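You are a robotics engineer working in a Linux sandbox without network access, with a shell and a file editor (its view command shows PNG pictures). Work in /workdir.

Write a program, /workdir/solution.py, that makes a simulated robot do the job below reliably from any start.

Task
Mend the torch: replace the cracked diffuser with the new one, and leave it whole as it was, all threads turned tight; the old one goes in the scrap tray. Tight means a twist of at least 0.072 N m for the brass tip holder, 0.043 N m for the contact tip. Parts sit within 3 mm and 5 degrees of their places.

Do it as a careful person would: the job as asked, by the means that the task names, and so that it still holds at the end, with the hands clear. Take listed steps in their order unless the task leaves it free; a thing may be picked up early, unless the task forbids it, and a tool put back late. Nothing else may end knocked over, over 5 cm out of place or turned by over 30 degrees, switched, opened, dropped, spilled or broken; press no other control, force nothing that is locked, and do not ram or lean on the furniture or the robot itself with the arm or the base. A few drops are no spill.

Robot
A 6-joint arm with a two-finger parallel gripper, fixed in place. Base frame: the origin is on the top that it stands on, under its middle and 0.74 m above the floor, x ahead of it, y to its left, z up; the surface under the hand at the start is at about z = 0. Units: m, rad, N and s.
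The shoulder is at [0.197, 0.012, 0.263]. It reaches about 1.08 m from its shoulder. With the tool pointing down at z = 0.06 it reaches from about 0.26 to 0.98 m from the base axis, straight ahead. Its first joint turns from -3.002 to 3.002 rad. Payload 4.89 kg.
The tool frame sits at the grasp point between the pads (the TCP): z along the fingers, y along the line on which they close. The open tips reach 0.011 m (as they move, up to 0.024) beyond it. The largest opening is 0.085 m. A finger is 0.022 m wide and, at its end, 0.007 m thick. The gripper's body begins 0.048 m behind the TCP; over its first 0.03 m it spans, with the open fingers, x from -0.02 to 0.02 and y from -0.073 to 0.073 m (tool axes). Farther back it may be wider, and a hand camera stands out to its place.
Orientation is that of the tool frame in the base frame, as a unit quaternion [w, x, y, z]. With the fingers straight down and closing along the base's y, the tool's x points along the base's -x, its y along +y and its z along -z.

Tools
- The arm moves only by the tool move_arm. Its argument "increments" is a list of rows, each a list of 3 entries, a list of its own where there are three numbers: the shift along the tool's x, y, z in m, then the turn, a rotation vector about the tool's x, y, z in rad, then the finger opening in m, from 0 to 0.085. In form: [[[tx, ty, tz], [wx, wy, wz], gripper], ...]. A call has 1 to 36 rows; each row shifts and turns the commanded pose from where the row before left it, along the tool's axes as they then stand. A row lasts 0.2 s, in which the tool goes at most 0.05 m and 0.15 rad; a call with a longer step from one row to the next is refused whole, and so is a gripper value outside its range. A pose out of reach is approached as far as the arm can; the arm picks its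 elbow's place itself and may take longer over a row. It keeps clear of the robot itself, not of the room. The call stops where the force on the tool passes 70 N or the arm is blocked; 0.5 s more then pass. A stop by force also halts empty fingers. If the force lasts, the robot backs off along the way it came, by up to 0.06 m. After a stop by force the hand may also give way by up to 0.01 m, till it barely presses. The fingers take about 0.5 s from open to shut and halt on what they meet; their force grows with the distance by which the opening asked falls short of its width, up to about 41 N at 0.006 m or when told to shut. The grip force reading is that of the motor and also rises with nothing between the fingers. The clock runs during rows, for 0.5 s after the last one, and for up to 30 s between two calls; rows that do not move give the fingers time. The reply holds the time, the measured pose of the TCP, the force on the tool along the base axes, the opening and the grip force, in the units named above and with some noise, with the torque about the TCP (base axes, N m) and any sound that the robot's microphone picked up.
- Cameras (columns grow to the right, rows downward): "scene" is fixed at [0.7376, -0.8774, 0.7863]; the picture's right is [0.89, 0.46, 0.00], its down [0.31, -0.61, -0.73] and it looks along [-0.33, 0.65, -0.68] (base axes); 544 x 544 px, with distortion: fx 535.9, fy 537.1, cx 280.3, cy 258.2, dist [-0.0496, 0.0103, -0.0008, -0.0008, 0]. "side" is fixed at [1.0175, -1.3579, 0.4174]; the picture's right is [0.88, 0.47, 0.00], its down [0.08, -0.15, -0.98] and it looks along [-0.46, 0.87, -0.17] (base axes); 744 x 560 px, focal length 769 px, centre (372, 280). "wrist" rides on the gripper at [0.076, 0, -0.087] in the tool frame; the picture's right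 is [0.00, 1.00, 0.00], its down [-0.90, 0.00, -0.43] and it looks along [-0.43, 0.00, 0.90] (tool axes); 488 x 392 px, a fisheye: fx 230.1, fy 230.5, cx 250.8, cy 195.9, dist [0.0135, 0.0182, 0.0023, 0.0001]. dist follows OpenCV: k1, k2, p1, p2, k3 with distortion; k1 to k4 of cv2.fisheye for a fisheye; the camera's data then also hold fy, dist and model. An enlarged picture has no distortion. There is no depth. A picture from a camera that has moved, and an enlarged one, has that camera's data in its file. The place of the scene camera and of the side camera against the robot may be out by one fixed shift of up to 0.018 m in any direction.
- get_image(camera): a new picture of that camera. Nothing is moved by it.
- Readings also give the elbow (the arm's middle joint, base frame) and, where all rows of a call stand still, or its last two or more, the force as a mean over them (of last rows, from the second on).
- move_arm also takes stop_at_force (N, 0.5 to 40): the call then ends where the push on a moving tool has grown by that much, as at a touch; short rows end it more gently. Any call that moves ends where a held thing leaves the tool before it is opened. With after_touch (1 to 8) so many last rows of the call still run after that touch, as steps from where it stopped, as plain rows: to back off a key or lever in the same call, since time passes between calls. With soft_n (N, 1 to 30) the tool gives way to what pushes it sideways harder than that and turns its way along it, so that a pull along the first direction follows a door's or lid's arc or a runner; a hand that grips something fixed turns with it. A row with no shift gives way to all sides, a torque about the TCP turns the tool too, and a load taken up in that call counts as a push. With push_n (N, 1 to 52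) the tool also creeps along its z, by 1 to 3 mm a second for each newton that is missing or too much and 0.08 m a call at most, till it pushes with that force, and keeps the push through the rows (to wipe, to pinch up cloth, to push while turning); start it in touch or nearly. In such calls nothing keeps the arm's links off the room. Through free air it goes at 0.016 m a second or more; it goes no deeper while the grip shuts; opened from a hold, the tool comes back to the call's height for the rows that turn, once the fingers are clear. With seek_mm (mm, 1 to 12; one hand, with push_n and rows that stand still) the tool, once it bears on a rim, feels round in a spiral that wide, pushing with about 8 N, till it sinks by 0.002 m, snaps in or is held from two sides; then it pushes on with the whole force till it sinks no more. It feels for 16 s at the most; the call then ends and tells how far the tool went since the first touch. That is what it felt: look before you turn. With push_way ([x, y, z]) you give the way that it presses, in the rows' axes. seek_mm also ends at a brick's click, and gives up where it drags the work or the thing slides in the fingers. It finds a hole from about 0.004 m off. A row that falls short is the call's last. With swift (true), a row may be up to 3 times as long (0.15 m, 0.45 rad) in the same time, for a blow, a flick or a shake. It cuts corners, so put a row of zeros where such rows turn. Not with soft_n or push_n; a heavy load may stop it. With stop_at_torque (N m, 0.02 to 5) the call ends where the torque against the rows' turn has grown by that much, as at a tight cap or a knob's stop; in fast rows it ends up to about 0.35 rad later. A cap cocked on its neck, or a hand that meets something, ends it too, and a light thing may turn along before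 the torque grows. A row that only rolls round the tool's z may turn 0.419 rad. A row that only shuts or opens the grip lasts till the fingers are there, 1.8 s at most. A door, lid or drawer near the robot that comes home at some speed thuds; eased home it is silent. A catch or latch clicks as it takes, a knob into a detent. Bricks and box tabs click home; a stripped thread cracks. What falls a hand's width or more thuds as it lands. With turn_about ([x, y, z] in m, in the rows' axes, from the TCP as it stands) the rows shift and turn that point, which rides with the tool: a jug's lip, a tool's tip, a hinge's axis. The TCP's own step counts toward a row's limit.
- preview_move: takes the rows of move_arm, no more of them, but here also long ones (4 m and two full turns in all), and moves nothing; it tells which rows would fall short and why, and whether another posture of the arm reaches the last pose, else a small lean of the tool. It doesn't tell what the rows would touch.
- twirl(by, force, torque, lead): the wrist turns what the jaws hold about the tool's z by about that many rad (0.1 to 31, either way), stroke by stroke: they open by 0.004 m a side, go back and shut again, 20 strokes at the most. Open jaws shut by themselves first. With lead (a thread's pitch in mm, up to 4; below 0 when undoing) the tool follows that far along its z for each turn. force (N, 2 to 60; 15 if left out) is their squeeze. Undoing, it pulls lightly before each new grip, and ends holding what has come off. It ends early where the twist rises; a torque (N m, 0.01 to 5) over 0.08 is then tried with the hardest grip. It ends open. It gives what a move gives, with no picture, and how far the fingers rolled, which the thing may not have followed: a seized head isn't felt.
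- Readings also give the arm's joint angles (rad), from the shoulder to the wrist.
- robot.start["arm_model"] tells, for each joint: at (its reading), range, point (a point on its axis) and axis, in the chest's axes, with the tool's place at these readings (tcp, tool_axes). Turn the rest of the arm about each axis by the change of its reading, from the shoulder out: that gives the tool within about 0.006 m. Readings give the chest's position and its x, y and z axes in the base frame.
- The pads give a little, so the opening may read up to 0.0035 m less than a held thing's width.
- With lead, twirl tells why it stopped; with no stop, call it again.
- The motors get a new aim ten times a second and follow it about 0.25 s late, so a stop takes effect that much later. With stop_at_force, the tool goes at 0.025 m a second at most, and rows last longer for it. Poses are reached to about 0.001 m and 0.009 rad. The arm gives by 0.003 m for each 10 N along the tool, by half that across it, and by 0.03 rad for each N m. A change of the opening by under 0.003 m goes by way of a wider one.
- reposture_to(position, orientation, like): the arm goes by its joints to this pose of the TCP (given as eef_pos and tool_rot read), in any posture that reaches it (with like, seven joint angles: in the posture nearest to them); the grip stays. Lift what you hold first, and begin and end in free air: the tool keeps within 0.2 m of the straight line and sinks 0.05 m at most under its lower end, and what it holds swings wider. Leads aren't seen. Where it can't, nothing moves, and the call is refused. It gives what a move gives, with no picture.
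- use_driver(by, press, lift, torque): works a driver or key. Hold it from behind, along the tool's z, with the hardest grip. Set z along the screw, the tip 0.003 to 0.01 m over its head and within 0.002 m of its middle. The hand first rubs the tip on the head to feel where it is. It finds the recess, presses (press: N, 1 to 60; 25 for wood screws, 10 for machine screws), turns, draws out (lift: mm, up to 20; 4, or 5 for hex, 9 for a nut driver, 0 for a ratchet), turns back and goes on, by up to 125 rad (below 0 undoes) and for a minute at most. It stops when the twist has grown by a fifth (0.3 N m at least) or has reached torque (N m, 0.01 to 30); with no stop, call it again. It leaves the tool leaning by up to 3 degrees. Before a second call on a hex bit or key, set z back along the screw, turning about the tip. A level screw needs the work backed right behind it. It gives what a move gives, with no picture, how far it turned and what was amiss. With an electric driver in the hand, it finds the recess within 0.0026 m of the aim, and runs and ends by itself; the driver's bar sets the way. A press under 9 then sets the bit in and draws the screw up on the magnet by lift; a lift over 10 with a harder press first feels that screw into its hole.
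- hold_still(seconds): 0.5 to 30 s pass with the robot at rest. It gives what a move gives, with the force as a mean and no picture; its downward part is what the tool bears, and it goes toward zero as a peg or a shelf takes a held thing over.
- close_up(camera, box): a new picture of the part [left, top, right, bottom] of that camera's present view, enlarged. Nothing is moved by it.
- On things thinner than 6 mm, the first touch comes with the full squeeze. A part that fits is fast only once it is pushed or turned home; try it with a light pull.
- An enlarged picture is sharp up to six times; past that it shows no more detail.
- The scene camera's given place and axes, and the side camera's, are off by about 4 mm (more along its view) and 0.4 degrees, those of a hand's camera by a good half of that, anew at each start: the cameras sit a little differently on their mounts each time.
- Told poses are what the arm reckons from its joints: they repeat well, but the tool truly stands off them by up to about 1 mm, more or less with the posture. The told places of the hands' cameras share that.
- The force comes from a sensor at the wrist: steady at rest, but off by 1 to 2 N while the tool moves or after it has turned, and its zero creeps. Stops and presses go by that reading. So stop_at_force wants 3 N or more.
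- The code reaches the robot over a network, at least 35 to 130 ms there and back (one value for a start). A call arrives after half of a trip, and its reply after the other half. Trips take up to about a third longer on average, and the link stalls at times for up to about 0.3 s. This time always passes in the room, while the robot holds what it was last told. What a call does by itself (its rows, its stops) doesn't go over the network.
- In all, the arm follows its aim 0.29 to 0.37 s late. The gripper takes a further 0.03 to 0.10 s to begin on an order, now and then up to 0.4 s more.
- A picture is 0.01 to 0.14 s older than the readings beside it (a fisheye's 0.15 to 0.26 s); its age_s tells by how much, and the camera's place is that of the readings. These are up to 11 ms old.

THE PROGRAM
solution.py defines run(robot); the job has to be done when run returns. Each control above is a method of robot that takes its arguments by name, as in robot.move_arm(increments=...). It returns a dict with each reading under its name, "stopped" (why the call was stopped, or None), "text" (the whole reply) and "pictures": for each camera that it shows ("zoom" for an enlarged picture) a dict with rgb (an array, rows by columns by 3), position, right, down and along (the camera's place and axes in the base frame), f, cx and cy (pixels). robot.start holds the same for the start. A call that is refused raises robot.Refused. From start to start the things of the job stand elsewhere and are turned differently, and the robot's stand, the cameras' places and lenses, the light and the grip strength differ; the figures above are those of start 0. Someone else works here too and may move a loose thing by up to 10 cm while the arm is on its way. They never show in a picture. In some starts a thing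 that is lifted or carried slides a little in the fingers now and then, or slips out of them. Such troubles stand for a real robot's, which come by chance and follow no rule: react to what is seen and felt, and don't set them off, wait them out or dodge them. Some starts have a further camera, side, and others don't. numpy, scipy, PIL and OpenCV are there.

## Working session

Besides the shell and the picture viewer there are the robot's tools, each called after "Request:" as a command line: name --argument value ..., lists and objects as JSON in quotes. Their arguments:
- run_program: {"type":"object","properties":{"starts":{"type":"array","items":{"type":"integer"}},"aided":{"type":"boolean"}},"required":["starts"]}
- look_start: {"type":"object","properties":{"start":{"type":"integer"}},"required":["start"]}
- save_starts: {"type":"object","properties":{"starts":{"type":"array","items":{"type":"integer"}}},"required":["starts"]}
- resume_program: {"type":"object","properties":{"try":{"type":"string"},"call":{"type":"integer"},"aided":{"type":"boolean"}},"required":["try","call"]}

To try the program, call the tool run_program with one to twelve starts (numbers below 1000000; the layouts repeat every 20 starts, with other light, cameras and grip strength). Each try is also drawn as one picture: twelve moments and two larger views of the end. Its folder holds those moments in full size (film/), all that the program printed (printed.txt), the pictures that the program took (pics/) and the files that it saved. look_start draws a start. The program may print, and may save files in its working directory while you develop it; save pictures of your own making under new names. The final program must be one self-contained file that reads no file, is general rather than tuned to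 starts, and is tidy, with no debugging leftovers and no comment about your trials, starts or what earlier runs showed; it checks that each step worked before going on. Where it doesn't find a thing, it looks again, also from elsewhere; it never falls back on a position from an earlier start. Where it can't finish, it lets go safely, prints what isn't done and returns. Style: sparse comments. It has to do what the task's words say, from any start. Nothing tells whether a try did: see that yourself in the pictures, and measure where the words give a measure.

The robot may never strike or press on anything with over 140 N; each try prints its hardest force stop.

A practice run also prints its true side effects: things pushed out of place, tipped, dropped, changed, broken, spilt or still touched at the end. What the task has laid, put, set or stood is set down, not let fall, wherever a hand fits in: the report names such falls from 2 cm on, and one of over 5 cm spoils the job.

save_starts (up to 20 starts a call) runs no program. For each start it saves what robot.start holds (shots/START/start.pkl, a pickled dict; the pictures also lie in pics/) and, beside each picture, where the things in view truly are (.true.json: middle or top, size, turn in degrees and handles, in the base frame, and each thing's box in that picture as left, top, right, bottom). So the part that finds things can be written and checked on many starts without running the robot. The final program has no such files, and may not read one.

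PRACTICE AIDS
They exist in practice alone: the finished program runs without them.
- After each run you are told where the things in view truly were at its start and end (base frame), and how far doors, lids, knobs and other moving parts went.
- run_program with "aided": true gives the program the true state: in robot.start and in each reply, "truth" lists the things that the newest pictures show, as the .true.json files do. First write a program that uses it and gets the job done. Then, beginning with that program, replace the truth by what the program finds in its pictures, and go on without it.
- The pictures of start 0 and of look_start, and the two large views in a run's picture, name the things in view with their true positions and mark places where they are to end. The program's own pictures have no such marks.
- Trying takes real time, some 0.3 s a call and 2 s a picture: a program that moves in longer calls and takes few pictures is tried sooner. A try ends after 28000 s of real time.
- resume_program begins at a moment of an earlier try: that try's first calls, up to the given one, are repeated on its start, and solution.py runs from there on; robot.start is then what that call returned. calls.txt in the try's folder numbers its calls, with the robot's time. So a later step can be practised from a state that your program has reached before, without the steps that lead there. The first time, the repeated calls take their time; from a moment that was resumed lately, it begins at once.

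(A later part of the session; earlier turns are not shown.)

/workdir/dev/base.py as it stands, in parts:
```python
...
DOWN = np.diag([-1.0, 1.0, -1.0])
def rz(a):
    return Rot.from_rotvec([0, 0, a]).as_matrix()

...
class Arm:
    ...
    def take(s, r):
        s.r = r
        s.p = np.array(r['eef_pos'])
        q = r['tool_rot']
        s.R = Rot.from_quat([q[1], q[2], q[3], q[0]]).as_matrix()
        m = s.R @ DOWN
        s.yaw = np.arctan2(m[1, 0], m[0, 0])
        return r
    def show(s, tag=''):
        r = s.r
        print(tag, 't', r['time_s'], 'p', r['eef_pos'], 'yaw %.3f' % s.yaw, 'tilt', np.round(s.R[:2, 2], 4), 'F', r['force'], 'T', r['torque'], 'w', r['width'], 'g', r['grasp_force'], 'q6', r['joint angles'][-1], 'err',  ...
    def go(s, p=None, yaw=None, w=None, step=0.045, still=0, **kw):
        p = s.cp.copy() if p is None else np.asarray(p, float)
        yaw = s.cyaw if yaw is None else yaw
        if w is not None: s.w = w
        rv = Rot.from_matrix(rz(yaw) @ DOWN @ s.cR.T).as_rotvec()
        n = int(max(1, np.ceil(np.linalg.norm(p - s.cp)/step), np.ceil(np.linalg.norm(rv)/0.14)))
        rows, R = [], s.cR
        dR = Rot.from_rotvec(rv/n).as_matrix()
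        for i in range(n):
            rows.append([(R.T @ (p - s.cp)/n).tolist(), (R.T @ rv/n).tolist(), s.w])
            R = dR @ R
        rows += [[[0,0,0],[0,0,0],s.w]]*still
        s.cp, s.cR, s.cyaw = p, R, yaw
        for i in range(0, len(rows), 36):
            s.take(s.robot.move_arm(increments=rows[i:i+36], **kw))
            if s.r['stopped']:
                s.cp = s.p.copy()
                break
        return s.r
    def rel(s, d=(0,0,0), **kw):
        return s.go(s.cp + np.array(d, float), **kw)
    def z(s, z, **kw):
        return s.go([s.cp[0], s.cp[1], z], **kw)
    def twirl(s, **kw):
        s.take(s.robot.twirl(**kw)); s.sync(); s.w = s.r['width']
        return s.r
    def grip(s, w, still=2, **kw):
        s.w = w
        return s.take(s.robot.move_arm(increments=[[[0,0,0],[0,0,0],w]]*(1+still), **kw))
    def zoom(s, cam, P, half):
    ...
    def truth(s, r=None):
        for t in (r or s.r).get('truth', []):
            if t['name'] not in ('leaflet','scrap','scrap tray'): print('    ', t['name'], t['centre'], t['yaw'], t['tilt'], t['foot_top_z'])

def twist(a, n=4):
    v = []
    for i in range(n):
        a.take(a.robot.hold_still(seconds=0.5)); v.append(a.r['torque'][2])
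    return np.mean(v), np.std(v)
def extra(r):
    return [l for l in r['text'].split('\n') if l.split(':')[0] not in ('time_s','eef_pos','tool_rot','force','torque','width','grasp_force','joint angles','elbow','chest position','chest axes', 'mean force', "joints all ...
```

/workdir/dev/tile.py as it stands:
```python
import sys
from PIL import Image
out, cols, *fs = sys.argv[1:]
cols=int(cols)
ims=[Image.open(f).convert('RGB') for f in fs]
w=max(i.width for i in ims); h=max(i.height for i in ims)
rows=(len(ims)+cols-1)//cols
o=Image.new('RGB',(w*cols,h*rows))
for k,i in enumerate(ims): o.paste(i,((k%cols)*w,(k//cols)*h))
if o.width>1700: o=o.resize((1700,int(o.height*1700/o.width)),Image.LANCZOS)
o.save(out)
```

```bash
cd /workdir; d=$(ls -d runs/* | tail -1); cat $d/printed.txt | cut -c1-220 | head -70
```

```text
above t 47.6 p [0.4844, -0.2509, 0.2201] yaw 0.784 tilt [0. 0.] F [-0.4, -0.3, -1.0] T [0.02, -0.04, 0.02] w 0.0296 g 0.0 q6 -1.592 err [-0.1  0.1  0.1] stop False | []
down t 49.4 p [0.4844, -0.251, 0.1587] yaw 0.784 tilt [0. 0.] F [-0.7, -0.6, -1.3] T [0.08, -0.09, 0.01] w 0.0296 g 0.0 q6 -1.592 err [-0.1  0.  -0.3] stop False | ['mean force: [-0.08, -0.54, -1.48]']
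free (np.float64(0.015000000000000001), np.float64(0.005))
time_s: 58.3
eef_pos: [0.4845, -0.251, 0.1588]
tool_rot: [0.0, -0.382, 0.924, 0.0]
force: [0.0, -0.3, -1.1]
mean force: [-0.07, -0.27, -1.09]
torque: [0.05, 0.0, 0.01]
width: 0.0296
grasp_force: 0.1
joint angles: [-0.808, 0.229, 0.0, 2.124, 2.351, 1.571, -1.592]
elbow: [0.1309, -0.0651, 0.677]
chest position: [0.0001, 0.0, 0.263]
chest axes: [[1.0, 0.0, 0.0], [0.0, 1.0, 0.0], [0.0, 0.0, 1.0]]
grip t 59.9 p [0.4844, -0.2509, 0.1588] yaw 0.784 tilt [0. 0.] F [-1.0, 0.3, 0.0] T [0.05, -0.04, 0.02] w 0.016 g 40.7 q6 -1.592 err [-0.1  0.1 -0.2] stop False | ['mean force: [-0.7, -0.1, -0.29]']
grip (np.float64(0.018750000000000003), np.float64(0.003307189138830738))
0.795 0.7904 -0.05 -0.013 0.005 0.016 [-0.2, -1.1, 0.0] []
0.805 0.8011 -0.08 -0.013 0.009 0.016 [0.2, -0.8, -0.7] []
0.815 0.8100 -0.06 -0.017 0.005 0.016 [0.2, -0.5, -0.1] []
0.825 0.8190 -0.05 -0.010 0.008 0.016 [0.6, -0.5, -0.8] []
0.835 0.8316 -0.07 -0.013 0.005 0.016 [-0.2, -0.4, -0.4] []
0.845 0.8405 -0.05 -0.020 0.014 0.016 [-0.2, -0.8, -0.8] []
0.855 0.8513 -0.07 -0.013 0.012 0.016 [0.2, -0.8, -0.6] []
0.865 0.8602 -0.06 -0.003 0.005 0.016 [-0.1, -0.7, -0.2] []
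0.875 0.8736 -0.04 -0.003 0.005 0.016 [-0.3, -0.9, -0.5] []
0.885 0.8826 -0.05 -0.020 0.000 0.016 [-0.4, -1.2, -0.6] []
0.895 0.8906 -0.06 -0.020 0.008 0.016 [-0.3, -0.8, -0.4] []
0.905 0.9023 -0.05 -0.017 0.005 0.016 [0.2, -1.2, -0.3] []
back
0.885 0.8888 0.04 0.027 0.005 0.016 [-0.3, -1.1, -0.3] []
0.865 0.8673 0.06 0.020 0.008 0.016 [-0.1, -0.8, -0.1] []
0.845 0.8468 0.09 0.033 0.012 0.016 [-0.3, -0.9, -0.4] []
0.825 0.8253 0.1 0.040 0.008 0.016 [0.0, -1.0, -0.8] []
0.805 0.8082 0.1 0.040 0.000 0.016 [-0.4, -0.7, -0.8] []
0.785 0.7859 0.09 0.050 0.008 0.016 [-0.6, -1.4, -1.0] []
0.765 0.7688 0.11 0.037 0.012 0.016 [-0.1, -0.8, -0.7] []
0.745 0.7491 0.12 0.043 0.012 0.016 [0.0, -0.4, -1.0] []
0.725 0.7283 0.13 0.050 0.008 0.016 [-0.1, -0.7, -0.7] []
0.705 0.7131 0.17 0.063 0.012 0.016 [0.0, -0.8, -0.3] []
0.685 0.6852 0.18 0.067 0.017 0.016 [0.1, -0.6, -0.4] []
0.665 0.6707 0.16 0.060 0.008 0.016 [-0.1, -0.8, -0.4] []
0.645 0.6511 0.19 0.070 0.014 0.016 [0.5, 0.1, -0.3] []
0.625 0.6264 0.21 0.063 0.019 0.016 [0.1, -0.3, -1.2] []
0.605 0.6113 0.19 0.090 0.022 0.016 [-0.2, -0.5, -2.0] []
0.585 0.5885 0.24 0.110 0.014 0.016 [0.1, 1.3, -0.9] []
0.565 0.5714 0.25 0.097 0.005 0.016 [-0.3, 0.9, -0.7] []
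0.545 0.5530 0.29 0.117 0.012 0.016 [0.4, -0.6, -1.1] []
0.525 0.5341 0.3 0.107 0.037 0.016 [-0.3, -0.7, -1.1] []
0.505 0.5094 0.29 0.143 0.037 0.016 [-1.1, 0.3, -1.3] []
0.485 0.4953 0.29 0.150 0.014 0.016 [-0.6, 0.4, -2.0] []
0.465 0.4725 0.36 0.120 0.008 0.016 [0.8, -0.5, -1.1] []
0.445 0.4517 0.38 0.233 0.012 0.0164 [0.1, 0.4, -1.4] []
0.425 0.4376 0.34 0.187 0.045 0.0164 [0.4, 0.5, -2.0] []
0.405 0.4152 0.43 0.220 0.071 0.0164 [0.4, 0.0, -1.9] []
0.385 0.3968 0.42 0.220 0.037 0.0164 [1.1, -1.0, -2.0] []
0.365 0.3764 0.46 0.270 0.024 0.0164 [0.1, 1.8, -0.9] []
0.345 0.3560 0.49 0.260 0.073 0.0164 [0.3, -0.8, -1.6] []
0.325 0.3375 0.41 0.230 0.024 0.0164 [1.0, -0.4, -1.5] []
0.305 0.3194 0.5 0.283 0.062 0.0164 [0.5, 0.3, -1.3] []
     diffuser [0.567, -0.261, 0.01] -96.0 0 [0.0, 0.02]
     insulator ring [0.484, -0.251, 0.129] -46.0 0 [0.125, 0.133]
     spatter guard [0.36, -0.34, 0.013] -45.0 0 [0.0, 0.026]
     brass tip holder [0.484, -0.251, 0.144] -69.0 0 [0.133, 0.155]
     contact tip [0.484, -0.251, 0.164] -69.0 0 [0.148, 0.18]
     copper nozzle [0.33, -0.25, 0.046] -45.0 0 [0.0, 0.092]
     cracked diffuser [0.484, -0.251, 0.115] -45.0 0 [0.105, 0.125]
```

```bash
cd /workdir/dev; cat > e4.py <<'EOF'
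def run(robot):
    a = Arm(robot)
    x, y = 0.4845, -0.2510
    a.cp = np.array([x, y, 0.22]); a.cyaw = 0.8; a.cR = rz(0.8) @ DOWN
    a.go([x, y, 0.22], yaw=0.785, w=0.03); a.show('above')
    a.z(0.183, still=3); a.show('down')
    print('free', twist(a, 4))
    a.grip(0.0); a.show('grip')
    print('grip', twist(a, 4))
    def sweep(d, n):
        for k in range(n):
            a.go(yaw=a.cyaw+d); e = extra(a.r); t0 = a.r['torque'][2]
            print('%.3f %.4f' % (a.cyaw, a.yaw), t0, a.r['width'], a.r['force'], e)
    sweep(0.03, 12)
    r = robot.get_image(camera='side'); a.truth(r)
    print('back')
    sweep(-0.03, 24)
    r = robot.get_image(camera='side'); a.truth(r)
    sweep(-0.06, 24)
    r = robot.get_image(camera='side'); a.truth(r)
EOF
cat base.py e4.py > ../solution.py
```

```text
(no output)
```

Request:
resume_program --try "004_start0" --call 31 --aided true

```text
start 0: the program ran to its end; ended at 120 s after 74 calls; force stops 0; side effects: th tip is still touched; picture: runs/008_start0/film.png
truly, at the start (base frame, m): diffuser middle [0.567, -0.261, 0.01], turned -96.0 degrees; copper nozzle middle [0.484, -0.251, 0.135], turned -45.0 degrees; scrap top [0.607, -0.409, 0.004], turned -128.0 degrees
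truly, at the end (base frame, m): diffuser middle [0.567, -0.261, 0.01], turned -96.0 degrees; insulator ring middle [0.484, -0.251, 0.129], turned -52.0 degrees; spatter guard middle [0.36, -0.34, 0.013], turned -45.0 degrees; brass tip holder middle [0.484, -0.251, 0.144], turned -58.0 degrees; contact tip middle [0.484, -0.251, 0.164], turned -58.0 degrees; copper nozzle middle [0.33, -0.25, 0.046], turned -45.0 degrees; cracked diffuser middle [0.484, -0.251, 0.115], turned -48.0 degrees; scrap top [0.607, -0.409, 0.004], turned -128.0 degrees; scrap tray middle [0.607, -0.409, 0.014], turned -128.0 degrees; leaflet middle [0.668, -0.05, 0.133], turned -25.0 degrees
0.725 0.7302 0.06 0.0105 [-0.5, -0.7, -1.0] []
0.695 0.7004 0.07 0.0105 [-0.2, -0.2, -0.8] []
0.665 0.6663 0.07 0.0105 [0.2, 0.1, -0.8] []
0.635 0.6410 0.07 0.0105 [0.0, -0.4, -0.7] []
0.605 0.6049 0.1 0.0105 [0.2, -0.3, -0.4] []
0.575 0.5802 0.12 0.0105 [0.6, -0.4, -0.5] []
0.545 0.5492 0.11 0.0105 [0.2, -0.1, -1.4] []
0.515 0.5137 0.08 0.0105 [0.1, 0.2, -1.1] []
0.485 0.4909 0.14 0.0105 [-0.5, 0.5, -1.9] []
0.455 0.4560 0.04 0.0105 [2.5, 1.1, -0.8] []
0.425 0.4313 0.14 0.0105 [0.4, 0.2, -1.1] []
     diffuser [0.567, -0.261, 0.01] -96.0 0 [0.0, 0.02]
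     insulator ring [0.484, -0.251, 0.129] -49.0 0 [0.125, 0.133]
     spatter guard [0.36, -0.34, 0.013] -45.0 0 [0.0, 0.026]
     brass tip holder [0.484, -0.251, 0.144] -52.0 0 [0.133, 0.155]
     contact tip [0.484, -0.251, 0.164] -52.0 0 [0.148, 0.18]
     copper nozzle [0.33, -0.25, 0.046] -45.0 0 [0.0, 0.092]
     cracked diffuser [0.484, -0.251, 0.115] -47.0 0 [0.105, 0.125]
0.365 0.3701 0.1 0.0105 [0.4, 0.7, -1.3] []
0.305 0.3073 0.09 0.0105 [0.3, 0.5, -1.4] []
0.245 0.2467 0.12 0.0105 [0.4, 1.2, -1.5] []
0.185 0.1882 0.14 0.0105 [0.9, 0.5, -1.9] []
0.125 0.1261 0.14 0.0105 [0.3, 1.2, -1.7] []
0.065 0.0720 0.13 0.0105 [0.6, 1.3, -1.4] []
0.005 0.0100 0.08 0.0105 [1.0, 1.8, -1.2] []
-0.055 -0.0520 0.13 0.0105 [1.2, 1.8, -2.2] []
-0.115 -0.1161 0.12 0.0105 [0.4, 1.5, -1.8] []
-0.175 -0.1743 0.15 0.0105 [1.0, 2.0, -2.2] []
-0.235 -0.2286 0.14 0.0105 [0.6, 2.1, -2.2] []
-0.295 -0.2889 0.12 0.0105 [1.2, 1.5, -2.5] []
-0.355 -0.3517 0.14 0.0105 [1.3, 2.3, -2.7] []
-0.415 -0.4109 0.13 0.0105 [1.4, 1.7, -2.8] []
-0.475 -0.4725 0.13 0.0105 [1.0, 2.6, -2.2] []
-0.535 -0.5341 0.13 0.0105 [1.4, 2.4, -2.5] []
-0.595 -0.5929 0.14 0.0105 [1.2, 2.8, -3.0] []
-0.655 -0.6536 0.17 0.0105 [1.2, 3.1, -2.5] []
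-0.715 -0.7105 0.14 0.0105 [1.2, 3.9, -3.3] []
-0.775 -0.7770 0.14 0.0105 [1.9, 3.7, -3.4] []
-0.835 -0.8297 0.14 0.0105 [1.3, 3.5, -2.4] []
-0.895 -0.8888 0.17 0.0105 [1.9, 3.8, -3.4] []
-0.955 -0.9497 0.19 0.0105 [2.2, 4.2, -3.2] []
-1.015 -1.0150 0.17 0.0105 [2.3, 4.0, -3.5] []
     diffuser [0.567, -0.261, 0.01] -96.0 0 [0.0, 0.02]
     insulator ring [0.484, -0.251, 0.129] -52.0 0 [0.125, 0.133]
     spatter guard [0.36, -0.34, 0.013] -45.0 0 [0.0, 0.026]
     brass tip holder [0.484, -0.251, 0.144] -58.0 0 [0.133, 0.155]
     contact tip [0.484, -0.251, 0.164] -58.0 0 [0.148, 0.18]
     copper nozzle [0.33, -0.25, 0.046] -45.0 0 [0.0, 0.092]
     cracked diffuser [0.484, -0.251, 0.115] -48.0 0 [0.105, 0.125]
```

```bash
cd /workdir; d=$(ls -d runs/* | tail -1); cat $d/printed.txt | cut -c1-160 | grep -v -e diffuser -e nozzle -e guard -e ring
```

```text
above t 47.6 p [0.4844, -0.2509, 0.2201] yaw 0.784 tilt [0. 0.] F [-0.4, -0.3, -1.0] T [0.02, -0.04, 0.02] w 0.0296 g 0.0 q6 -1.592 err [-0.1  0.1  0.1] stop Fa
down t 49.2 p [0.4845, -0.251, 0.1832] yaw 0.784 tilt [0. 0.] F [-0.2, -0.7, -1.4] T [0.11, -0.02, 0.02] w 0.0296 g 0.0 q6 -1.592 err [0.  0.  0.2] stop False |
free (np.float64(0.0125), np.float64(0.004330127018922193))
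grip t 55.2 p [0.4844, -0.2509, 0.1834] yaw 0.784 tilt [0. 0.] F [-0.2, 0.1, -0.8] T [0.07, 0.05, 0.03] w 0.0105 g 40.8 q6 -1.593 err [-0.1  0.1  0.4] stop Fals
grip (np.float64(0.02), np.float64(0.0))
0.815 0.8119 -0.03 0.0105 [-0.1, -0.4, -0.7] []
0.845 0.8432 -0.03 0.0105 [0.4, -0.5, 0.3] []
0.875 0.8710 -0.02 0.0105 [0.1, -0.6, -0.3] []
0.905 0.9023 -0.04 0.0105 [-0.4, -0.7, 0.0] []
0.935 0.9309 -0.02 0.0105 [-0.4, -1.1, -0.3] []
0.965 0.9631 -0.02 0.0105 [0.4, -0.8, 0.0] []
0.995 0.9944 -0.01 0.0105 [-0.3, -1.2, -0.1] []
1.025 1.0239 -0.01 0.0105 [-0.8, -1.3, 0.1] []
1.055 1.0500 -0.01 0.0105 [-0.2, -1.0, -0.6] []
1.085 1.0867 -0.02 0.0105 [-0.3, -1.7, 0.0] []
1.115 1.1127 -0.03 0.0105 [-0.5, -1.4, -0.1] []
1.145 1.1433 -0.02 0.0105 [-0.8, -1.3, 2.5] []
     brass tip holder [0.484, -0.251, 0.144] -24.0 0 [0.133, 0.155]
     contact tip [0.484, -0.251, 0.164] -24.0 0 [0.148, 0.18]
back
1.115 1.1172 0.02 0.0105 [-0.1, -1.8, 0.2] []
1.085 1.0894 0.02 0.0105 [0.1, -1.6, -0.1] []
1.055 1.0589 0.03 0.0105 [0.1, -1.7, -0.4] []
1.025 1.0294 0.02 0.0105 [0.0, -2.0, -0.5] []
0.995 0.9971 0.03 0.0105 [-0.1, -1.0, -0.4] []
0.965 0.9649 0.02 0.0105 [-0.3, -1.0, -0.1] []
0.935 0.9380 0.03 0.0105 [-0.3, -0.6, 0.4] []
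0.905 0.9067 0.05 0.0105 [0.3, -0.9, -0.3] []
0.875 0.8781 0.02 0.0105 [-0.2, -1.4, 0.0] []
0.845 0.8432 0.03 0.0105 [-0.5, -0.8, -0.4] []
0.815 0.8190 0.04 0.0105 [0.4, -0.7, -0.3] []
0.785 0.7885 0.07 0.0105 [-0.2, -0.8, -0.6] []
0.755 0.7599 0.08 0.0105 [-0.4, -1.2, -0.6] []
0.725 0.7302 0.06 0.0105 [-0.5, -0.7, -1.0] []
0.695 0.7004 0.07 0.0105 [-0.2, -0.2, -0.8] []
0.665 0.6663 0.07 0.0105 [0.2, 0.1, -0.8] []
0.635 0.6410 0.07 0.0105 [0.0, -0.4, -0.7] []
0.605 0.6049 0.1 0.0105 [0.2, -0.3, -0.4] []
0.575 0.5802 0.12 0.0105 [0.6, -0.4, -0.5] []
0.545 0.5492 0.11 0.0105 [0.2, -0.1, -1.4] []
0.515 0.5137 0.08 0.0105 [0.1, 0.2, -1.1] []
0.485 0.4909 0.14 0.0105 [-0.5, 0.5, -1.9] []
0.455 0.4560 0.04 0.0105 [2.5, 1.1, -0.8] []
0.425 0.4313 0.14 0.0105 [0.4, 0.2, -1.1] []
     brass tip holder [0.484, -0.251, 0.144] -52.0 0 [0.133, 0.155]
     contact tip [0.484, -0.251, 0.164] -52.0 0 [0.148, 0.18]
0.365 0.3701 0.1 0.0105 [0.4, 0.7, -1.3] []
0.305 0.3073 0.09 0.0105 [0.3, 0.5, -1.4] []
0.245 0.2467 0.12 0.0105 [0.4, 1.2, -1.5] []
0.185 0.1882 0.14 0.0105 [0.9, 0.5, -1.9] []
0.125 0.1261 0.14 0.0105 [0.3, 1.2, -1.7] []
0.065 0.0720 0.13 0.0105 [0.6, 1.3, -1.4] []
0.005 0.0100 0.08 0.0105 [1.0, 1.8, -1.2] []
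-0.055 -0.0520 0.13 0.0105 [1.2, 1.8, -2.2] []
-0.115 -0.1161 0.12 0.0105 [0.4, 1.5, -1.8] []
-0.175 -0.1743 0.15 0.0105 [1.0, 2.0, -2.2] []
-0.235 -0.2286 0.14 0.0105 [0.6, 2.1, -2.2] []
-0.295 -0.2889 0.12 0.0105 [1.2, 1.5, -2.5] []
-0.355 -0.3517 0.14 0.0105 [1.3, 2.3, -2.7] []
-0.415 -0.4109 0.13 0.0105 [1.4, 1.7, -2.8] []
-0.475 -0.4725 0.13 0.0105 [1.0, 2.6, -2.2] []
-0.535 -0.5341 0.13 0.0105 [1.4, 2.4, -2.5] []
-0.595 -0.5929 0.14 0.0105 [1.2, 2.8, -3.0] []
-0.655 -0.6536 0.17 0.0105 [1.2, 3.1, -2.5] []
-0.715 -0.7105 0.14 0.0105 [1.2, 3.9, -3.3] []
-0.775 -0.7770 0.14 0.0105 [1.9, 3.7, -3.4] []
-0.835 -0.8297 0.14 0.0105 [1.3, 3.5, -2.4] []
-0.895 -0.8888 0.17 0.0105 [1.9, 3.8, -3.4] []
-0.955 -0.9497 0.19 0.0105 [2.2, 4.2, -3.2] []
-1.015 -1.0150 0.17 0.0105 [2.3, 4.0, -3.5] []
     brass tip holder [0.484, -0.251, 0.144] -58.0 0 [0.133, 0.155]
     contact tip [0.484, -0.251, 0.164] -58.0 0 [0.148, 0.18]
```

```bash
cd /workdir/dev; cat >> base.py <<'EOF'
def show_parts(a, names=('brass tip holder', 'contact tip'), cam='side'):
    r = a.robot.get_image(camera=cam)
    print('   truth', [(t['name'], t['centre'], t['yaw'], t['tilt']) for t in r.get('truth', []) if t['name'] in names])
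EOF
cat > e4.py <<'EOF'
def run(robot):
    a = Arm(robot)
    x, y = 0.4845, -0.2510
    a.cp = np.array([x, y, 0.22]); a.cyaw = 0.8; a.cR = rz(0.8) @ DOWN
    def sweep(d, n):
        out = []
        for k in range(n):
            a.go(yaw=a.cyaw+d); e = extra(a.r); t0 = a.r['torque'][2]
            out.append('%.2f:%.2f%s' % (a.yaw, t0, e or ''))
        print(' '.join(out), a.r['width'])
    a.go([x, y, 0.22], yaw=0.785, w=0.03)
    a.z(0.159, still=3); a.grip(0.0)
    sweep(-0.04, 9); show_parts(a)
    a.grip(0.03); print('open', a.r['torque'])
    a.z(0.183, still=3); a.grip(0.0); a.show('grip')
    print('undo tip')
    sweep(0.04, 20); show_parts(a); print('rest', twist(a, 3))
    print('tighten tip')
    sweep(-0.04, 20); show_parts(a)
    sweep(-0.04, 10); show_parts(a)
    sweep(-0.08, 15); show_parts(a)
    a.grip(0.03); print('open', twist(a, 3))
EOF
cat base.py e4.py > ../solution.py
```

```text
(no output)
```

Request:
resume_program --try "004_start0" --call 31 --aided true

```text
start 0: the program ran to its end; ended at 138 s after 92 calls; force stops 0; side effects: none; picture: runs/009_start0/film.png
truly, at the start (base frame, m): diffuser middle [0.567, -0.261, 0.01], turned -96.0 degrees; copper nozzle middle [0.484, -0.251, 0.135], turned -45.0 degrees; scrap top [0.607, -0.409, 0.004], turned -128.0 degrees
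truly, at the end (base frame, m): diffuser middle [0.567, -0.261, 0.01], turned -96.0 degrees; insulator ring middle [0.484, -0.251, 0.129], turned -45.0 degrees; spatter guard middle [0.36, -0.34, 0.013], turned -45.0 degrees; brass tip holder middle [0.484, -0.251, 0.144], turned -63.0 degrees; contact tip middle [0.484, -0.251, 0.164], turned -63.0 degrees; copper nozzle middle [0.33, -0.25, 0.046], turned -45.0 degrees; cracked diffuser middle [0.484, -0.251, 0.115], turned -45.0 degrees; scrap top [0.607, -0.409, 0.004], turned -128.0 degrees; scrap tray middle [0.607, -0.409, 0.014], turned -128.0 degrees; leaflet middle [0.668, -0.05, 0.133], turned -25.0 degrees
0.75:0.13 0.71:0.15 0.67:0.20 0.63:0.23 0.59:0.25 0.55:0.29 0.52:0.31 0.48:0.35 0.44:0.42 0.0164
   truth [('brass tip holder', [0.484, -0.251, 0.144], -63.0, 0), ('contact tip', [0.484, -0.251, 0.164], -63.0, 0)]
open [-0.07, 0.09, 0.02]
grip t 64.9 p [0.4845, -0.2507, 0.183] yaw 0.425 tilt [0. 0.] F [0.4, -0.3, -1.2] T [-0.05, 0.01, 0.0] w 0.0105 g 40.5 q6 -1.234 err [0.  0.3 0. ] stop False | ['mean force: [0.46, -0.31, -1.35]']
undo tip
0.46:-0.08 0.50:-0.07 0.54:-0.08 0.58:-0.08 0.62:-0.07 0.66:-0.06 0.70:-0.06 0.74:-0.04 0.78:-0.05 0.82:-0.05 0.86:-0.02 0.90:-0.02 0.94:-0.01 0.98:-0.03 1.03:-0.02 1.06:-0.04 1.10:-0.03 1.14:-0.01 1.18:-0.02 1.23:-0.03 0.0105
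   truth [('brass tip holder', [0.484, -0.251, 0.144], -62.0, 0), ('contact tip', [0.484, -0.251, 0.164], -17.0, 0)]
rest (np.float64(-0.036666666666666674), np.float64(0.004714045207910318))
tighten tip
1.19:-0.01 1.15:-0.01 1.11:-0.01 1.06:-0.02 1.03:0.00 0.99:0.00 0.95:0.00 0.91:0.01 0.86:0.00 0.83:0.02 0.79:0.04 0.75:0.05 0.71:0.05 0.66:0.06 0.63:0.05 0.58:0.06 0.55:0.08 0.51:0.07 0.47:0.09 0.43:0.07 0.0105
   truth [('brass tip holder', [0.484, -0.251, 0.144], -62.0, 0), ('contact tip', [0.484, -0.251, 0.164], -61.0, 0)]
0.39:0.10 0.35:0.12 0.31:0.12 0.27:0.13 0.23:0.15 0.19:0.09 0.15:0.08 0.11:0.10 0.07:0.11 0.03:0.13 0.0105
   truth [('brass tip holder', [0.484, -0.251, 0.144], -63.0, 0), ('contact tip', [0.484, -0.251, 0.164], -63.0, 0)]
-0.05:0.15 -0.13:0.14 -0.21:0.11 -0.29:0.14 -0.37:0.15 -0.45:0.15 -0.53:0.12 -0.61:0.14 -0.69:0.11 -0.77:0.17 -0.85:0.14 -0.93:0.15 -1.01:0.18 -1.09:0.18 -1.17:0.13 0.0105
   truth [('brass tip holder', [0.484, -0.251, 0.144], -63.0, 0), ('contact tip', [0.484, -0.251, 0.164], -64.0, 0)]
open (np.float64(0.06333333333333334), np.float64(0.004714045207910321))
```

```bash
cd /workdir/dev; python3 - <<'EOF'
s=open('base.py').read()
a=s.index("    def go(s"); b=s.index("    def rel(s")
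s=s[:a]+'''    def go(s, p=None, yaw=None, w=None, step=0.045, still=0, **kw):
        p = s.cp.copy() if p is None else np.asarray(p, float)
        yaw = s.cyaw if yaw is None else yaw
        if w is not None: s.w = w
        fix = Rot.from_matrix(rz(s.cyaw) @ DOWN @ s.cR.T).as_rotvec()
        rv = np.array([0, 0, yaw - s.cyaw]) + fix
        p0 = s.cp.copy()
        d = p - p0
        pure = np.linalg.norm(d) < 1e-9 and np.linalg.norm(fix) < 1e-9
        n = int(max(1, np.ceil(np.linalg.norm(d)/step), np.ceil(np.linalg.norm(rv)/(0.41 if pure else 0.14))))
        rows, R = [], s.cR
        for i in range(n):
            R2 = rz(s.cyaw + (yaw - s.cyaw)*(i+1)/n) @ DOWN if i else rz(s.cyaw + (yaw - s.cyaw)/n) @ DOWN
            t = Rot.from_matrix(R.T @ R2).as_rotvec()
            rows.append([np.round(R.T @ d/n, 8).tolist(), np.round(t, 8).tolist(), s.w])
            R = R2
        rows += [[[0,0,0],[0,0,0],s.w]]*still
        s.cp, s.cR, s.cyaw = p, R, yaw
        for i in range(0, len(rows), 36):
            s.take(s.robot.move_arm(increments=rows[i:i+36], **kw))
            if s.r['stopped']:
                u = d/(np.linalg.norm(d)+1e-12)
                s.cp = p0 + u*((s.p-p0) @ u)
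                break
        return s.r
'''+s[b:]
open('base.py','w').write(s)
EOF
cat > e5.py <<'EOF'
def run(robot):
    a = Arm(robot)
    x, y = 0.4845, -0.2510
    a.cp = np.array([x, y, 0.22]); a.cyaw = 0.8; a.cR = rz(0.8) @ DOWN
    S = 5*np.pi/3
    y0 = 0.785 - 4*np.pi/3
    a.go([x, y, 0.22], yaw=y0, w=0.03); a.show('above')
    z = 0.1585
    for k in range(8):
        a.z(z, still=2); a.grip(0.0); a.show('grip')
        z += 0.00125*5/6
        a.z(z+0.0005); a.go(yaw=y0+S, still=2); a.show('turned')
        r = a.z(z+0.006, stop_at_force=5); a.show('pull'); 
        if not r['stopped']: break
        a.z(z); a.grip(0.026); a.go(yaw=y0)
    show_parts(a)
    a.z(0.19); a.go(yaw=0.785); a.zoom('wrist', [x,y,0.185], 0.035)
    def put(p, z, w):
        a.go([p[0], p[1], a.cp[2]]); a.z(z+0.006); a.z(z-0.006, stop_at_force=3); a.show('set'); a.grip(w); a.z(0.2)
    put((0.42, -0.42), 0.0255, 0.035)
    a.go([x, y, 0.2]); a.zoom('wrist', [x,y,0.135], 0.03)
    a.z(0.1505, still=2); a.grip(0); a.show('ring'); a.z(0.19, step=0.01); a.zoom('wrist', [x,y,0.17], 0.035)
    put((0.34, -0.43), 0.0255, 0.035)
    a.go([x, y, 0.2]); a.zoom('wrist', [x,y,0.135], 0.03)
    a.z(0.135, still=2); a.grip(0); a.show('old'); a.z(0.20, step=0.01); a.zoom('wrist', [x,y,0.18], 0.035)
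    put((0.607, -0.409), 0.034, 0.035)
    a.zoom('side', [x,y,0.125], 0.035)
    a.go([0.567, -0.261, 0.2], yaw=-np.pi); a.z(0.07); a.zoom('wrist', [0.567, -0.261, 0.02], 0.03)
    a.z(0.028, still=2); a.grip(0); a.show('new'); a.z(0.19); a.go([x, y, 0.19], yaw=0.785); a.zoom('wrist', [x,y,0.17], 0.035)
    show_parts(a, ('brass tip holder', 'contact tip', 'insulator ring', 'diffuser', 'cracked diffuser'))
EOF
cat base.py e5.py > ../solution.py; sed -i 's/cut -c1-520//' /dev/null 2>/dev/null; cat > last.sh <<'EOF'
#!/bin/bash
cd /workdir; d=$(ls -d runs/* | tail -1); echo $d; cut -c1-${1:-200} $d/printed.txt | sed -e 's/mean force/mf/' -e 's/the force on the tool changed.*//' ; tail -1 $d/calls.txt
EOF
chmod +x last.sh
```

```text
(no output)
```

Request:
resume_program --try "004_start0" --call 31 --aided true

```text
start 0: the program ran to its end; ended at 181 s after 81 calls; force stops 0; side effects: none; picture: runs/010_start0/film.png
truly, at the start (base frame, m): diffuser middle [0.567, -0.261, 0.01], turned -96.0 degrees; copper nozzle middle [0.484, -0.251, 0.135], turned -45.0 degrees; scrap top [0.607, -0.409, 0.004], turned -128.0 degrees
truly, at the end (base frame, m): diffuser middle [0.527, -0.169, 0.01], turned -93.0 degrees; insulator ring middle [0.34, -0.43, 0.004], turned -45.0 degrees; spatter guard middle [0.36, -0.34, 0.013], turned -45.0 degrees; brass tip holder middle [0.42, -0.42, 0.011], turned -45.0 degrees; contact tip middle [0.42, -0.42, 0.031], turned -45.0 degrees; copper nozzle middle [0.33, -0.25, 0.046], turned -45.0 degrees; cracked diffuser middle [0.608, -0.409, 0.014], turned -43.0 degrees; scrap top [0.607, -0.409, 0.004], turned -128.0 degrees; scrap tray middle [0.607, -0.409, 0.014], turned -128.0 degrees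; leaflet middle [0.668, -0.05, 0.133], turned -25.0 degrees
17] F [4.2, 10.3, -4.6] T [-1.32, 0.6, 0.11] w 0.016 g 40.5 q6 2.595 err [-0.1  0.  -0.6] stop False | ['mean force: [4.33, 10.39, -5.13]']
turned t 119.0 p [0.4846, -0.251, 0.1639] yaw 1.835 tilt [0.0028 0.0004] F [0.1, 0.4, -0.5] T [-0.04, 0.02, -0.01] w 0.016 g 40.8 q6 -2.644 err [ 0.1  0.  -0.3] stop False | ['mean force: [-0.19, 0.04, -0.51]']
pull t 120.0 p [0.4845, -0.2506, 0.1694] yaw 1.832 tilt [0.0028 0.0004] F [0.6, -0.2, -0.7] T [0.03, 0.1, -0.02] w 0.016 g 40.8 q6 -2.642 err [ 0.   0.4 -0.3] stop False | []
   truth [('brass tip holder', [0.485, -0.251, 0.155], 15.0, 0), ('contact tip', [0.485, -0.251, 0.175], 15.0, 0)]
set t 127.4 p [0.42, -0.4202, 0.0251] yaw 0.789 tilt [ 0.0008 -0.0018] F [0.3, 0.0, 1.0] T [0.01, 0.05, -0.01] w 0.016 g 41.3 q6 -1.895 err [ 0.  -0.2 -0. ] stop True | ["stopped in row 1: the force on the tool changed by as much as was asked; the commanded pose now lies on the row's line, as far along as the tool got"]
ring t 135.7 p [0.4849, -0.251, 0.1506] yaw 0.789 tilt [ 0.0008 -0.0018] F [0.1, -0.2, 0.0] T [0.03, 0.03, 0.0] w 0.0199 g 40.9 q6 -1.597 err [0.4 0.  0.1] stop False | ['mean force: [-0.14, -0.12, 0.18]']
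set t 142.3 p [0.3405, -0.4295, 0.0254] yaw 0.789 tilt [ 0.0008 -0.0018] F [0.0, -1.1, 0.9] T [0.12, 0.0, 0.01] w 0.0199 g 40.5 q6 -2.046 err [ 0.5  0.5 -0. ] stop True | ["stopped in row 1: the force on the tool changed by as much as was asked; the commanded pose now lies on the row's line, as far along as the tool got"]
old t 150.8 p [0.4841, -0.2511, 0.1353] yaw 0.789 tilt [ 0.0008 -0.0018] F [0.0, -0.1, 0.2] T [0.01, 0.01, -0.01] w 0.0195 g 40.4 q6 -1.599 err [-0.4 -0.1  0.3] stop False | ['mean force: [-0.18, 0.09, 0.14]']
set t 157.8 p [0.6076, -0.4092, 0.0341] yaw 0.789 tilt [ 0.0008 -0.0018] F [-0.1, -1.1, 0.8] T [0.15, -0.03, -0.02] w 0.0195 g 40.6 q6 -1.628 err [ 0.6 -0.2 -0. ] stop True | ["stopped in row 1: the force on the tool changed by as much as was asked; the commanded pose now lies on the row's line, as far along as the tool got"]
new t 172.4 p [0.5673, -0.2609, 0.0282] yaw 3.140 tilt [-0.    -0.002] F [3.3, 7.4, -4.6] T [-0.91, 0.49, 0.06] w 0.0 g 30.0 q6 2.431 err [0.3 0.1 0.2] stop False | ['mean force: [3.31, 7.25, -4.67]']
   truth [('diffuser', [0.527, -0.169, 0.01], -93.0, 0), ('insulator ring', [0.34, -0.43, 0.004], -45.0, 0), ('brass tip holder', [0.42, -0.42, 0.011], -45.0, 0), ('contact tip', [0.42, -0.42, 0.031], -45.0, 0), ('cracked diffuser', [0.608, -0.409, 0.014], -43.0, 0)]
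```

```bash
cd /workdir; dev/last.sh 150 | head -22; d=$(ls -d runs/* | tail -1); python3 dev/tile.py /tmp/t.png 4 $(ls $d/pics/*zoom.png | tail -8); cat $(ls $d/pics/*zoom.json | tail -1)
```

```text
runs/010_start0
above t 49.7 p [0.4845, -0.2507, 0.2198] yaw 2.877 tilt [ 0.002  -0.0003] F [2.5, 7.7, -5.1] T [-0.97, 0.38, 0.09] w 0.0296 g 0.0 q6 2.597 err [ 0.   
grip t 52.9 p [0.4844, -0.251, 0.1584] yaw 2.879 tilt [ 0.002  -0.0003] F [3.9, 8.2, -5.1] T [-0.91, 0.5, 0.09] w 0.016 g 40.9 q6 2.597 err [-0.1  0. 
turned t 57.7 p [0.4844, -0.251, 0.1596] yaw 1.835 tilt [ 0.0004 -0.0028] F [-0.5, -2.5, 0.6] T [0.33, -0.09, -0.02] w 0.016 g 41.2 q6 -2.642 err [-0.
pull t 58.8 p [0.4844, -0.251, 0.1596] yaw 1.832 tilt [ 0.0004 -0.0028] F [-0.1, 0.0, 0.1] T [0.05, 0.03, 0.02] w 0.016 g 40.8 q6 -2.642 err [-0.1  0.
grip t 67.7 p [0.4846, -0.2509, 0.1595] yaw 2.881 tilt [-0.0022 -0.0017] F [4.1, 10.6, -6.1] T [-1.28, 0.55, 0.11] w 0.016 g 41.1 q6 2.595 err [ 0.1  
turned t 72.5 p [0.4844, -0.251, 0.1605] yaw 1.832 tilt [-0.0016  0.0012] F [0.2, -0.7, -2.6] T [0.09, -0.01, 0.01] w 0.016 g 40.8 q6 -2.642 err [-0.1
pull t 73.6 p [0.4844, -0.251, 0.1605] yaw 1.832 tilt [-0.0016  0.0012] F [-0.4, 0.8, -1.0] T [-0.02, 0.05, 0.01] w 0.016 g 40.9 q6 -2.641 err [-0.1  
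grip t 82.5 p [0.4844, -0.2509, 0.1605] yaw 2.881 tilt [-0.0037  0.0025] F [4.1, 11.0, -5.9] T [-1.35, 0.61, 0.12] w 0.016 g 40.6 q6 2.592 err [-0.1  
turned t 88.2 p [0.4843, -0.2508, 0.1617] yaw 1.832 tilt [0.0012 0.0016] F [-0.3, 0.0, -4.3] T [-0.08, -0.11, 0.01] w 0.016 g 40.5 q6 -2.644 err [-0.2
pull t 89.3 p [0.4844, -0.2508, 0.1617] yaw 1.832 tilt [0.0009 0.0044] F [-0.9, 0.5, 0.2] T [0.03, 0.01, 0.0] w 0.016 g 40.8 q6 -2.644 err [-0.1  0.2 
grip t 99.2 p [0.4845, -0.2509, 0.1607] yaw 2.881 tilt [ 0. -0.] F [5.1, 11.8, -5.6] T [-1.23, 0.66, 0.12] w 0.016 g 40.7 q6 2.594 err [ 0.   0.1 -0.9
turned t 104.0 p [0.4842, -0.2511, 0.1619] yaw 1.829 tilt [0.0012 0.0016] F [0.3, -0.3, 0.2] T [0.03, 0.01, 0.0] w 0.016 g 41.1 q6 -2.639 err [-0.3 -0
pull t 105.0 p [0.4842, -0.2511, 0.1619] yaw 1.829 tilt [0.0012 0.0016] F [-0.2, 0.1, -0.6] T [0.02, 0.01, 0.0] w 0.016 g 40.5 q6 -2.639 err [-0.3 -0.
grip t 114.2 p [0.4844, -0.251, 0.1621] yaw 2.879 tilt [0.0022 0.0017] F [4.2, 10.3, -4.6] T [-1.32, 0.6, 0.11] w 0.016 g 40.5 q6 2.595 err [-0.1  0. 
turned t 119.0 p [0.4846, -0.251, 0.1639] yaw 1.835 tilt [0.0028 0.0004] F [0.1, 0.4, -0.5] T [-0.04, 0.02, -0.01] w 0.016 g 40.8 q6 -2.644 err [ 0.1 
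pull t 120.0 p [0.4845, -0.2506, 0.1694] yaw 1.832 tilt [0.0028 0.0004] F [0.6, -0.2, -0.7] T [0.03, 0.1, -0.02] w 0.016 g 40.8 q6 -2.642 err [ 0.   0
   truth [('brass tip holder', [0.485, -0.251, 0.155], 15.0, 0), ('contact tip', [0.485, -0.251, 0.175], 15.0, 0)]
set t 127.4 p [0.42, -0.4202, 0.0251] yaw 0.789 tilt [ 0.0008 -0.0018] F [0.3, 0.0, 1.0] T [0.01, 0.05, -0.01] w 0.016 g 41.3 q6 -1.895 err [ 0.  -0.2
ring t 135.7 p [0.4849, -0.251, 0.1506] yaw 0.789 tilt [ 0.0008 -0.0018] F [0.1, -0.2, 0.0] T [0.03, 0.03, 0.0] w 0.0199 g 40.9 q6 -1.597 err [0.4 0. 
set t 142.3 p [0.3405, -0.4295, 0.0254] yaw 0.789 tilt [ 0.0008 -0.0018] F [0.0, -1.1, 0.9] T [0.12, 0.0, 0.01] w 0.0199 g 40.5 q6 -2.046 err [ 0.5  0
old t 150.8 p [0.4841, -0.2511, 0.1353] yaw 0.789 tilt [ 0.0008 -0.0018] F [0.0, -0.1, 0.2] T [0.01, 0.01, -0.01] w 0.0195 g 40.4 q6 -1.599 err [-0.4 
{"position": [0.4302, -0.3044, 0.2762], "right": [-0.7068, 0.7074, 0.0], "down": [0.6399, 0.6393, 0.4264], "along": [0.3017, 0.3014, -0.9045], "f": 843.1, "cx": 247.0, "cy": 82.8, "age_s": 0.216}
```

View /tmp/t.png

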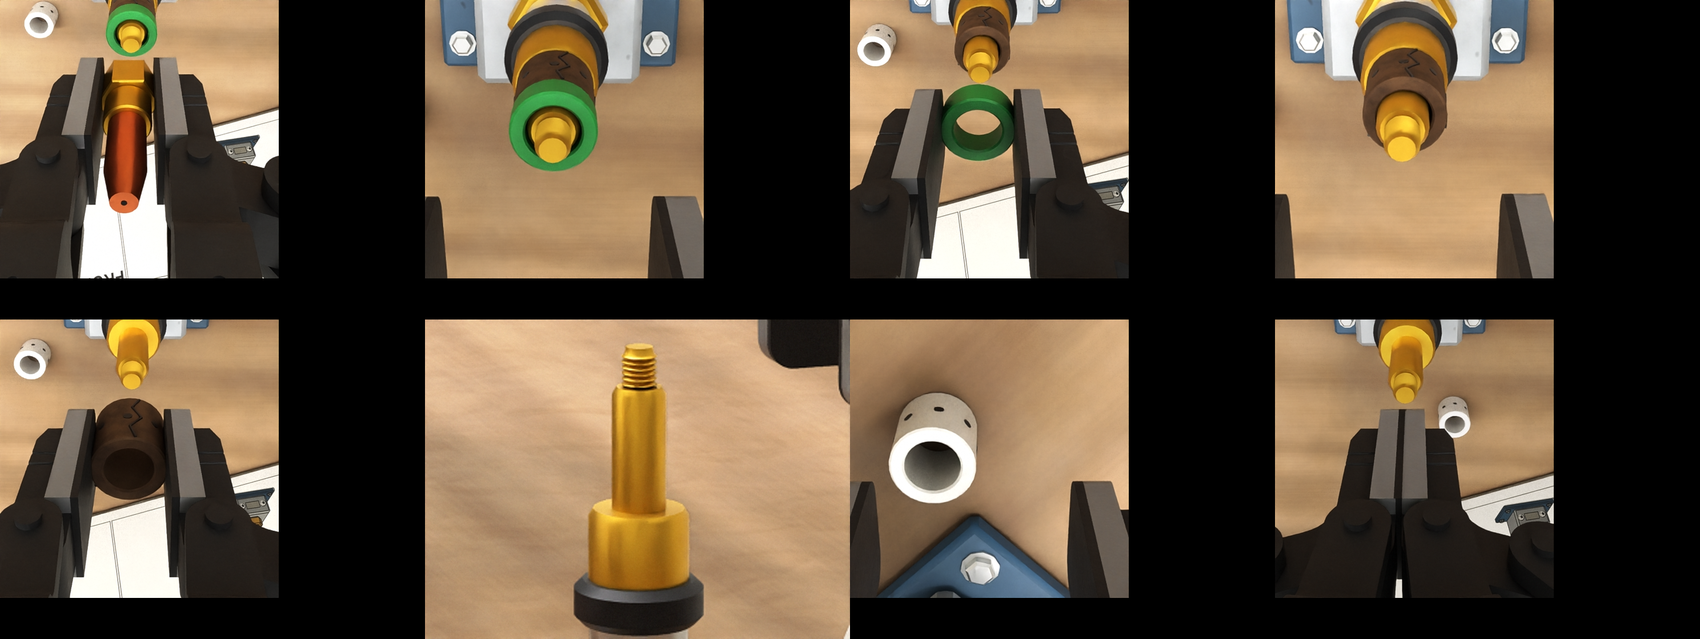

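```bash
cd /workdir/dev; grep -n "" ../runs/010_start0/calls.txt | tail -14 | cut -d: -f2 | tr '\n' ';'; cat > e6.py <<'EOF'
def run(robot):
    a = Arm(robot)
    x, y = 0.4845, -0.2510
    a.cp = np.array([x, y, 0.19]); a.cyaw = 0.785; a.cR = rz(0.785) @ DOWN
    names = ('brass tip holder', 'contact tip', 'insulator ring', 'diffuser', 'spatter guard', 'copper nozzle')
    def fetch(p, z, w, zup):
        a.go([p[0], p[1], a.cp[2]], w=w); a.z(z, still=2); a.grip(0); a.show('got'); a.z(zup); a.go([x, y, zup], still=2)
    a.go([0.527, -0.169, 0.19], yaw=-0.785)
    fetch((0.527, -0.169), 0.028, 0.035, 0.19)
    a.go(yaw=0.785)
    a.z(0.175, still=2); a.show('over'); a.z(0.125, stop_at_force=5); a.show('on'); a.grip(0.032); a.z(0.2)
    fetch((0.34, -0.43), 0.0257, 0.035, 0.19)
    a.z(0.173, still=2); a.show('over'); a.z(0.145, stop_at_force=5); a.show('on'); a.grip(0.032); a.z(0.2)
    show_parts(a, names)
    fetch((0.42, -0.42), 0.0257, 0.03, 0.19)
    S = 5*np.pi/3
    y1 = 0.785 + np.pi/3
    a.go(yaw=y1)
    a.z(0.173, still=2); a.show('over'); a.z(0.155, stop_at_force=5); a.show('on')
    show_parts(a, names[:1])
    z = a.cp[2]
    for k in range(6):
        a.z(z - 0.0015)
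        out = []
        for j in range(5):
            a.go(yaw=a.cyaw - S/5, stop_at_torque=0.1); out.append((round(a.yaw,2), a.r['eef_pos'][2], a.r['force'][2], a.r['torque'][2], extra(a.r)))
            if a.r['stopped']: break
        print(out)
        show_parts(a, names[:1])
        if a.r['stopped']: break
        z = a.p[2]
        a.z(z+0.004, stop_at_force=5); a.show('pull')
        a.z(z); a.grip(0.026); a.go(yaw=y1); a.grip(0); a.show('grip')
    a.show('end')
    a.zoom('side', [x,y,0.14], 0.035)
EOF
cat base.py e6.py > ../solution.py
```

```text
99 157.8 s move_arm;100 159.3 s move_arm;101 160.9 s move_arm;102 161.0 s get_image;103 161.1 s close_up;104 167.7 s move_arm;105 169.1 s move_arm;106 169.2 s close_up;107 170.6 s move_arm;108 172.4 s move_arm;109 174.0 s move_arm;110 180.6 s move_arm;111 180.7 s close_up;112 180.8 s get_image;
```

Request:
resume_program --try "010_start0" --call 112 --aided true

```text
start 0: the program ran to its end; ended at 306 s after 86 calls; force stops 0; side effects: th holder is still touched; picture: runs/011_start0/film.png
truly, at the start (base frame, m): diffuser middle [0.567, -0.261, 0.01], turned -96.0 degrees; copper nozzle middle [0.484, -0.251, 0.135], turned -45.0 degrees; scrap top [0.607, -0.409, 0.004], turned -128.0 degrees
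truly, at the end (base frame, m): diffuser middle [0.485, -0.251, 0.115], turned -2.0 degrees; insulator ring middle [0.485, -0.251, 0.129], turned -45.0 degrees; spatter guard middle [0.36, -0.34, 0.013], turned -45.0 degrees; brass tip holder middle [0.484, -0.251, 0.144], turned 1.0 degrees; contact tip middle [0.484, -0.251, 0.164], turned 1.0 degrees; copper nozzle middle [0.33, -0.25, 0.046], turned -45.0 degrees; cracked diffuser middle [0.608, -0.409, 0.014], turned -43.0 degrees; scrap top [0.607, -0.409, 0.004], turned -128.0 degrees; scrap tray middle [0.607, -0.409, 0.014], turned -128.0 degrees; leaflet middle [0.668, -0.05, 0.133], turned -25.0 degrees
 [0.4844, -0.251, 0.1611] yaw 1.832 tilt [-0.0032  0.0024] F [-5.6, -11.3, 6.3] T [1.36, -0.54, -0.13] w 0.016 g 40.5 q6 -2.642 err [-0.1  0.  -0.3] stop False | ['mean force: [-5.14, -11.09, 6.06]']
[(np.float64(0.79), 0.1608, 2.2, 0.03, []), (np.float64(-0.26), 0.1606, 1.1, 0.05, []), (np.float64(-1.31), 0.1605, 0.9, 0.02, []), (np.float64(-2.36), 0.1603, -1.1, 0.02, []), (np.float64(2.88), 0.1601, 0.5, 0.03, [])]
   truth [('brass tip holder', [0.484, -0.251, 0.146], -164.0, 0)]
pull t 273.6 p [0.4844, -0.2509, 0.1601] yaw 2.883 tilt [-0.002   0.0003] F [-0.3, 0.2, 0.2] T [-0.03, 0.0, -0.01] w 0.016 g 40.9 q6 2.592 err [-0.1  0.1  0. ] stop True | ["stopped in row 1: the force on the tool changed by as much as was asked; the commanded pose now lies on the row's line, as far along as the tool got"]
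grip t 281.2 p [0.4846, -0.251, 0.1595] yaw 1.832 tilt [-0.0028 -0.0004] F [-5.5, -9.9, 5.9] T [1.18, -0.64, -0.13] w 0.016 g 41.1 q6 -2.641 err [ 0.1  0.  -0.6] stop False | ['mean force: [-5.21, -9.89, 6.01]']
[(np.float64(0.79), 0.1593, 1.4, 0.03, []), (np.float64(-0.26), 0.1591, 0.6, 0.04, []), (np.float64(-1.31), 0.1589, 2.5, 0.05, []), (np.float64(-2.36), 0.1589, -0.5, 0.01, []), (np.float64(2.88), 0.1587, -0.8, 0.03, [])]
   truth [('brass tip holder', [0.484, -0.251, 0.145], -105.0, 0)]
pull t 290.4 p [0.4846, -0.251, 0.1587] yaw 2.881 tilt [-0.0003 -0.002 ] F [0.3, -0.3, 0.3] T [0.0, 0.05, 0.0] w 0.016 g 40.8 q6 2.594 err [0.1 0.  0. ] stop True | ["stopped in row 1: the force on the tool changed by as much as was asked; the commanded pose now lies on the row's line, as far along as the tool got"]
grip t 298.1 p [0.4844, -0.251, 0.1585] yaw 1.836 tilt [-0.0044  0.0008] F [-5.4, -10.0, 6.3] T [1.19, -0.46, -0.12] w 0.016 g 40.3 q6 -2.644 err [-0.1  0.  -0.2] stop False | ['mean force: [-4.82, -9.88, 6.6]']
[(np.float64(0.79), 0.1583, 1.7, 0.03, []), (np.float64(-0.26), 0.1581, 0.3, 0.05, []), (np.float64(-1.31), 0.1579, 1.7, 0.04, []), (np.float64(-2.35), 0.1576, -0.5, 0.08, []), (np.float64(-2.66), 0.1576, 0.2, -0.17, ['stopped in row 3: the torque grew by the amount asked; the commanded pose is now the measured one'])]
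   truth [('brass tip holder', [0.484, -0.251, 0.144], 0.0, 0)]
end t 305.7 p [0.4843, -0.251, 0.1576] yaw -2.657 tilt [ 0.0005 -0.0019] F [0.0, 0.2, 0.2] T [-0.06, 0.01, -0.17] w 0.016 g 40.0 q6 1.847 err [-0.2  0.   0.4] stop True | ['stopped in row 3: the torque grew by the amount asked; the commanded pose is now the measured one']
```

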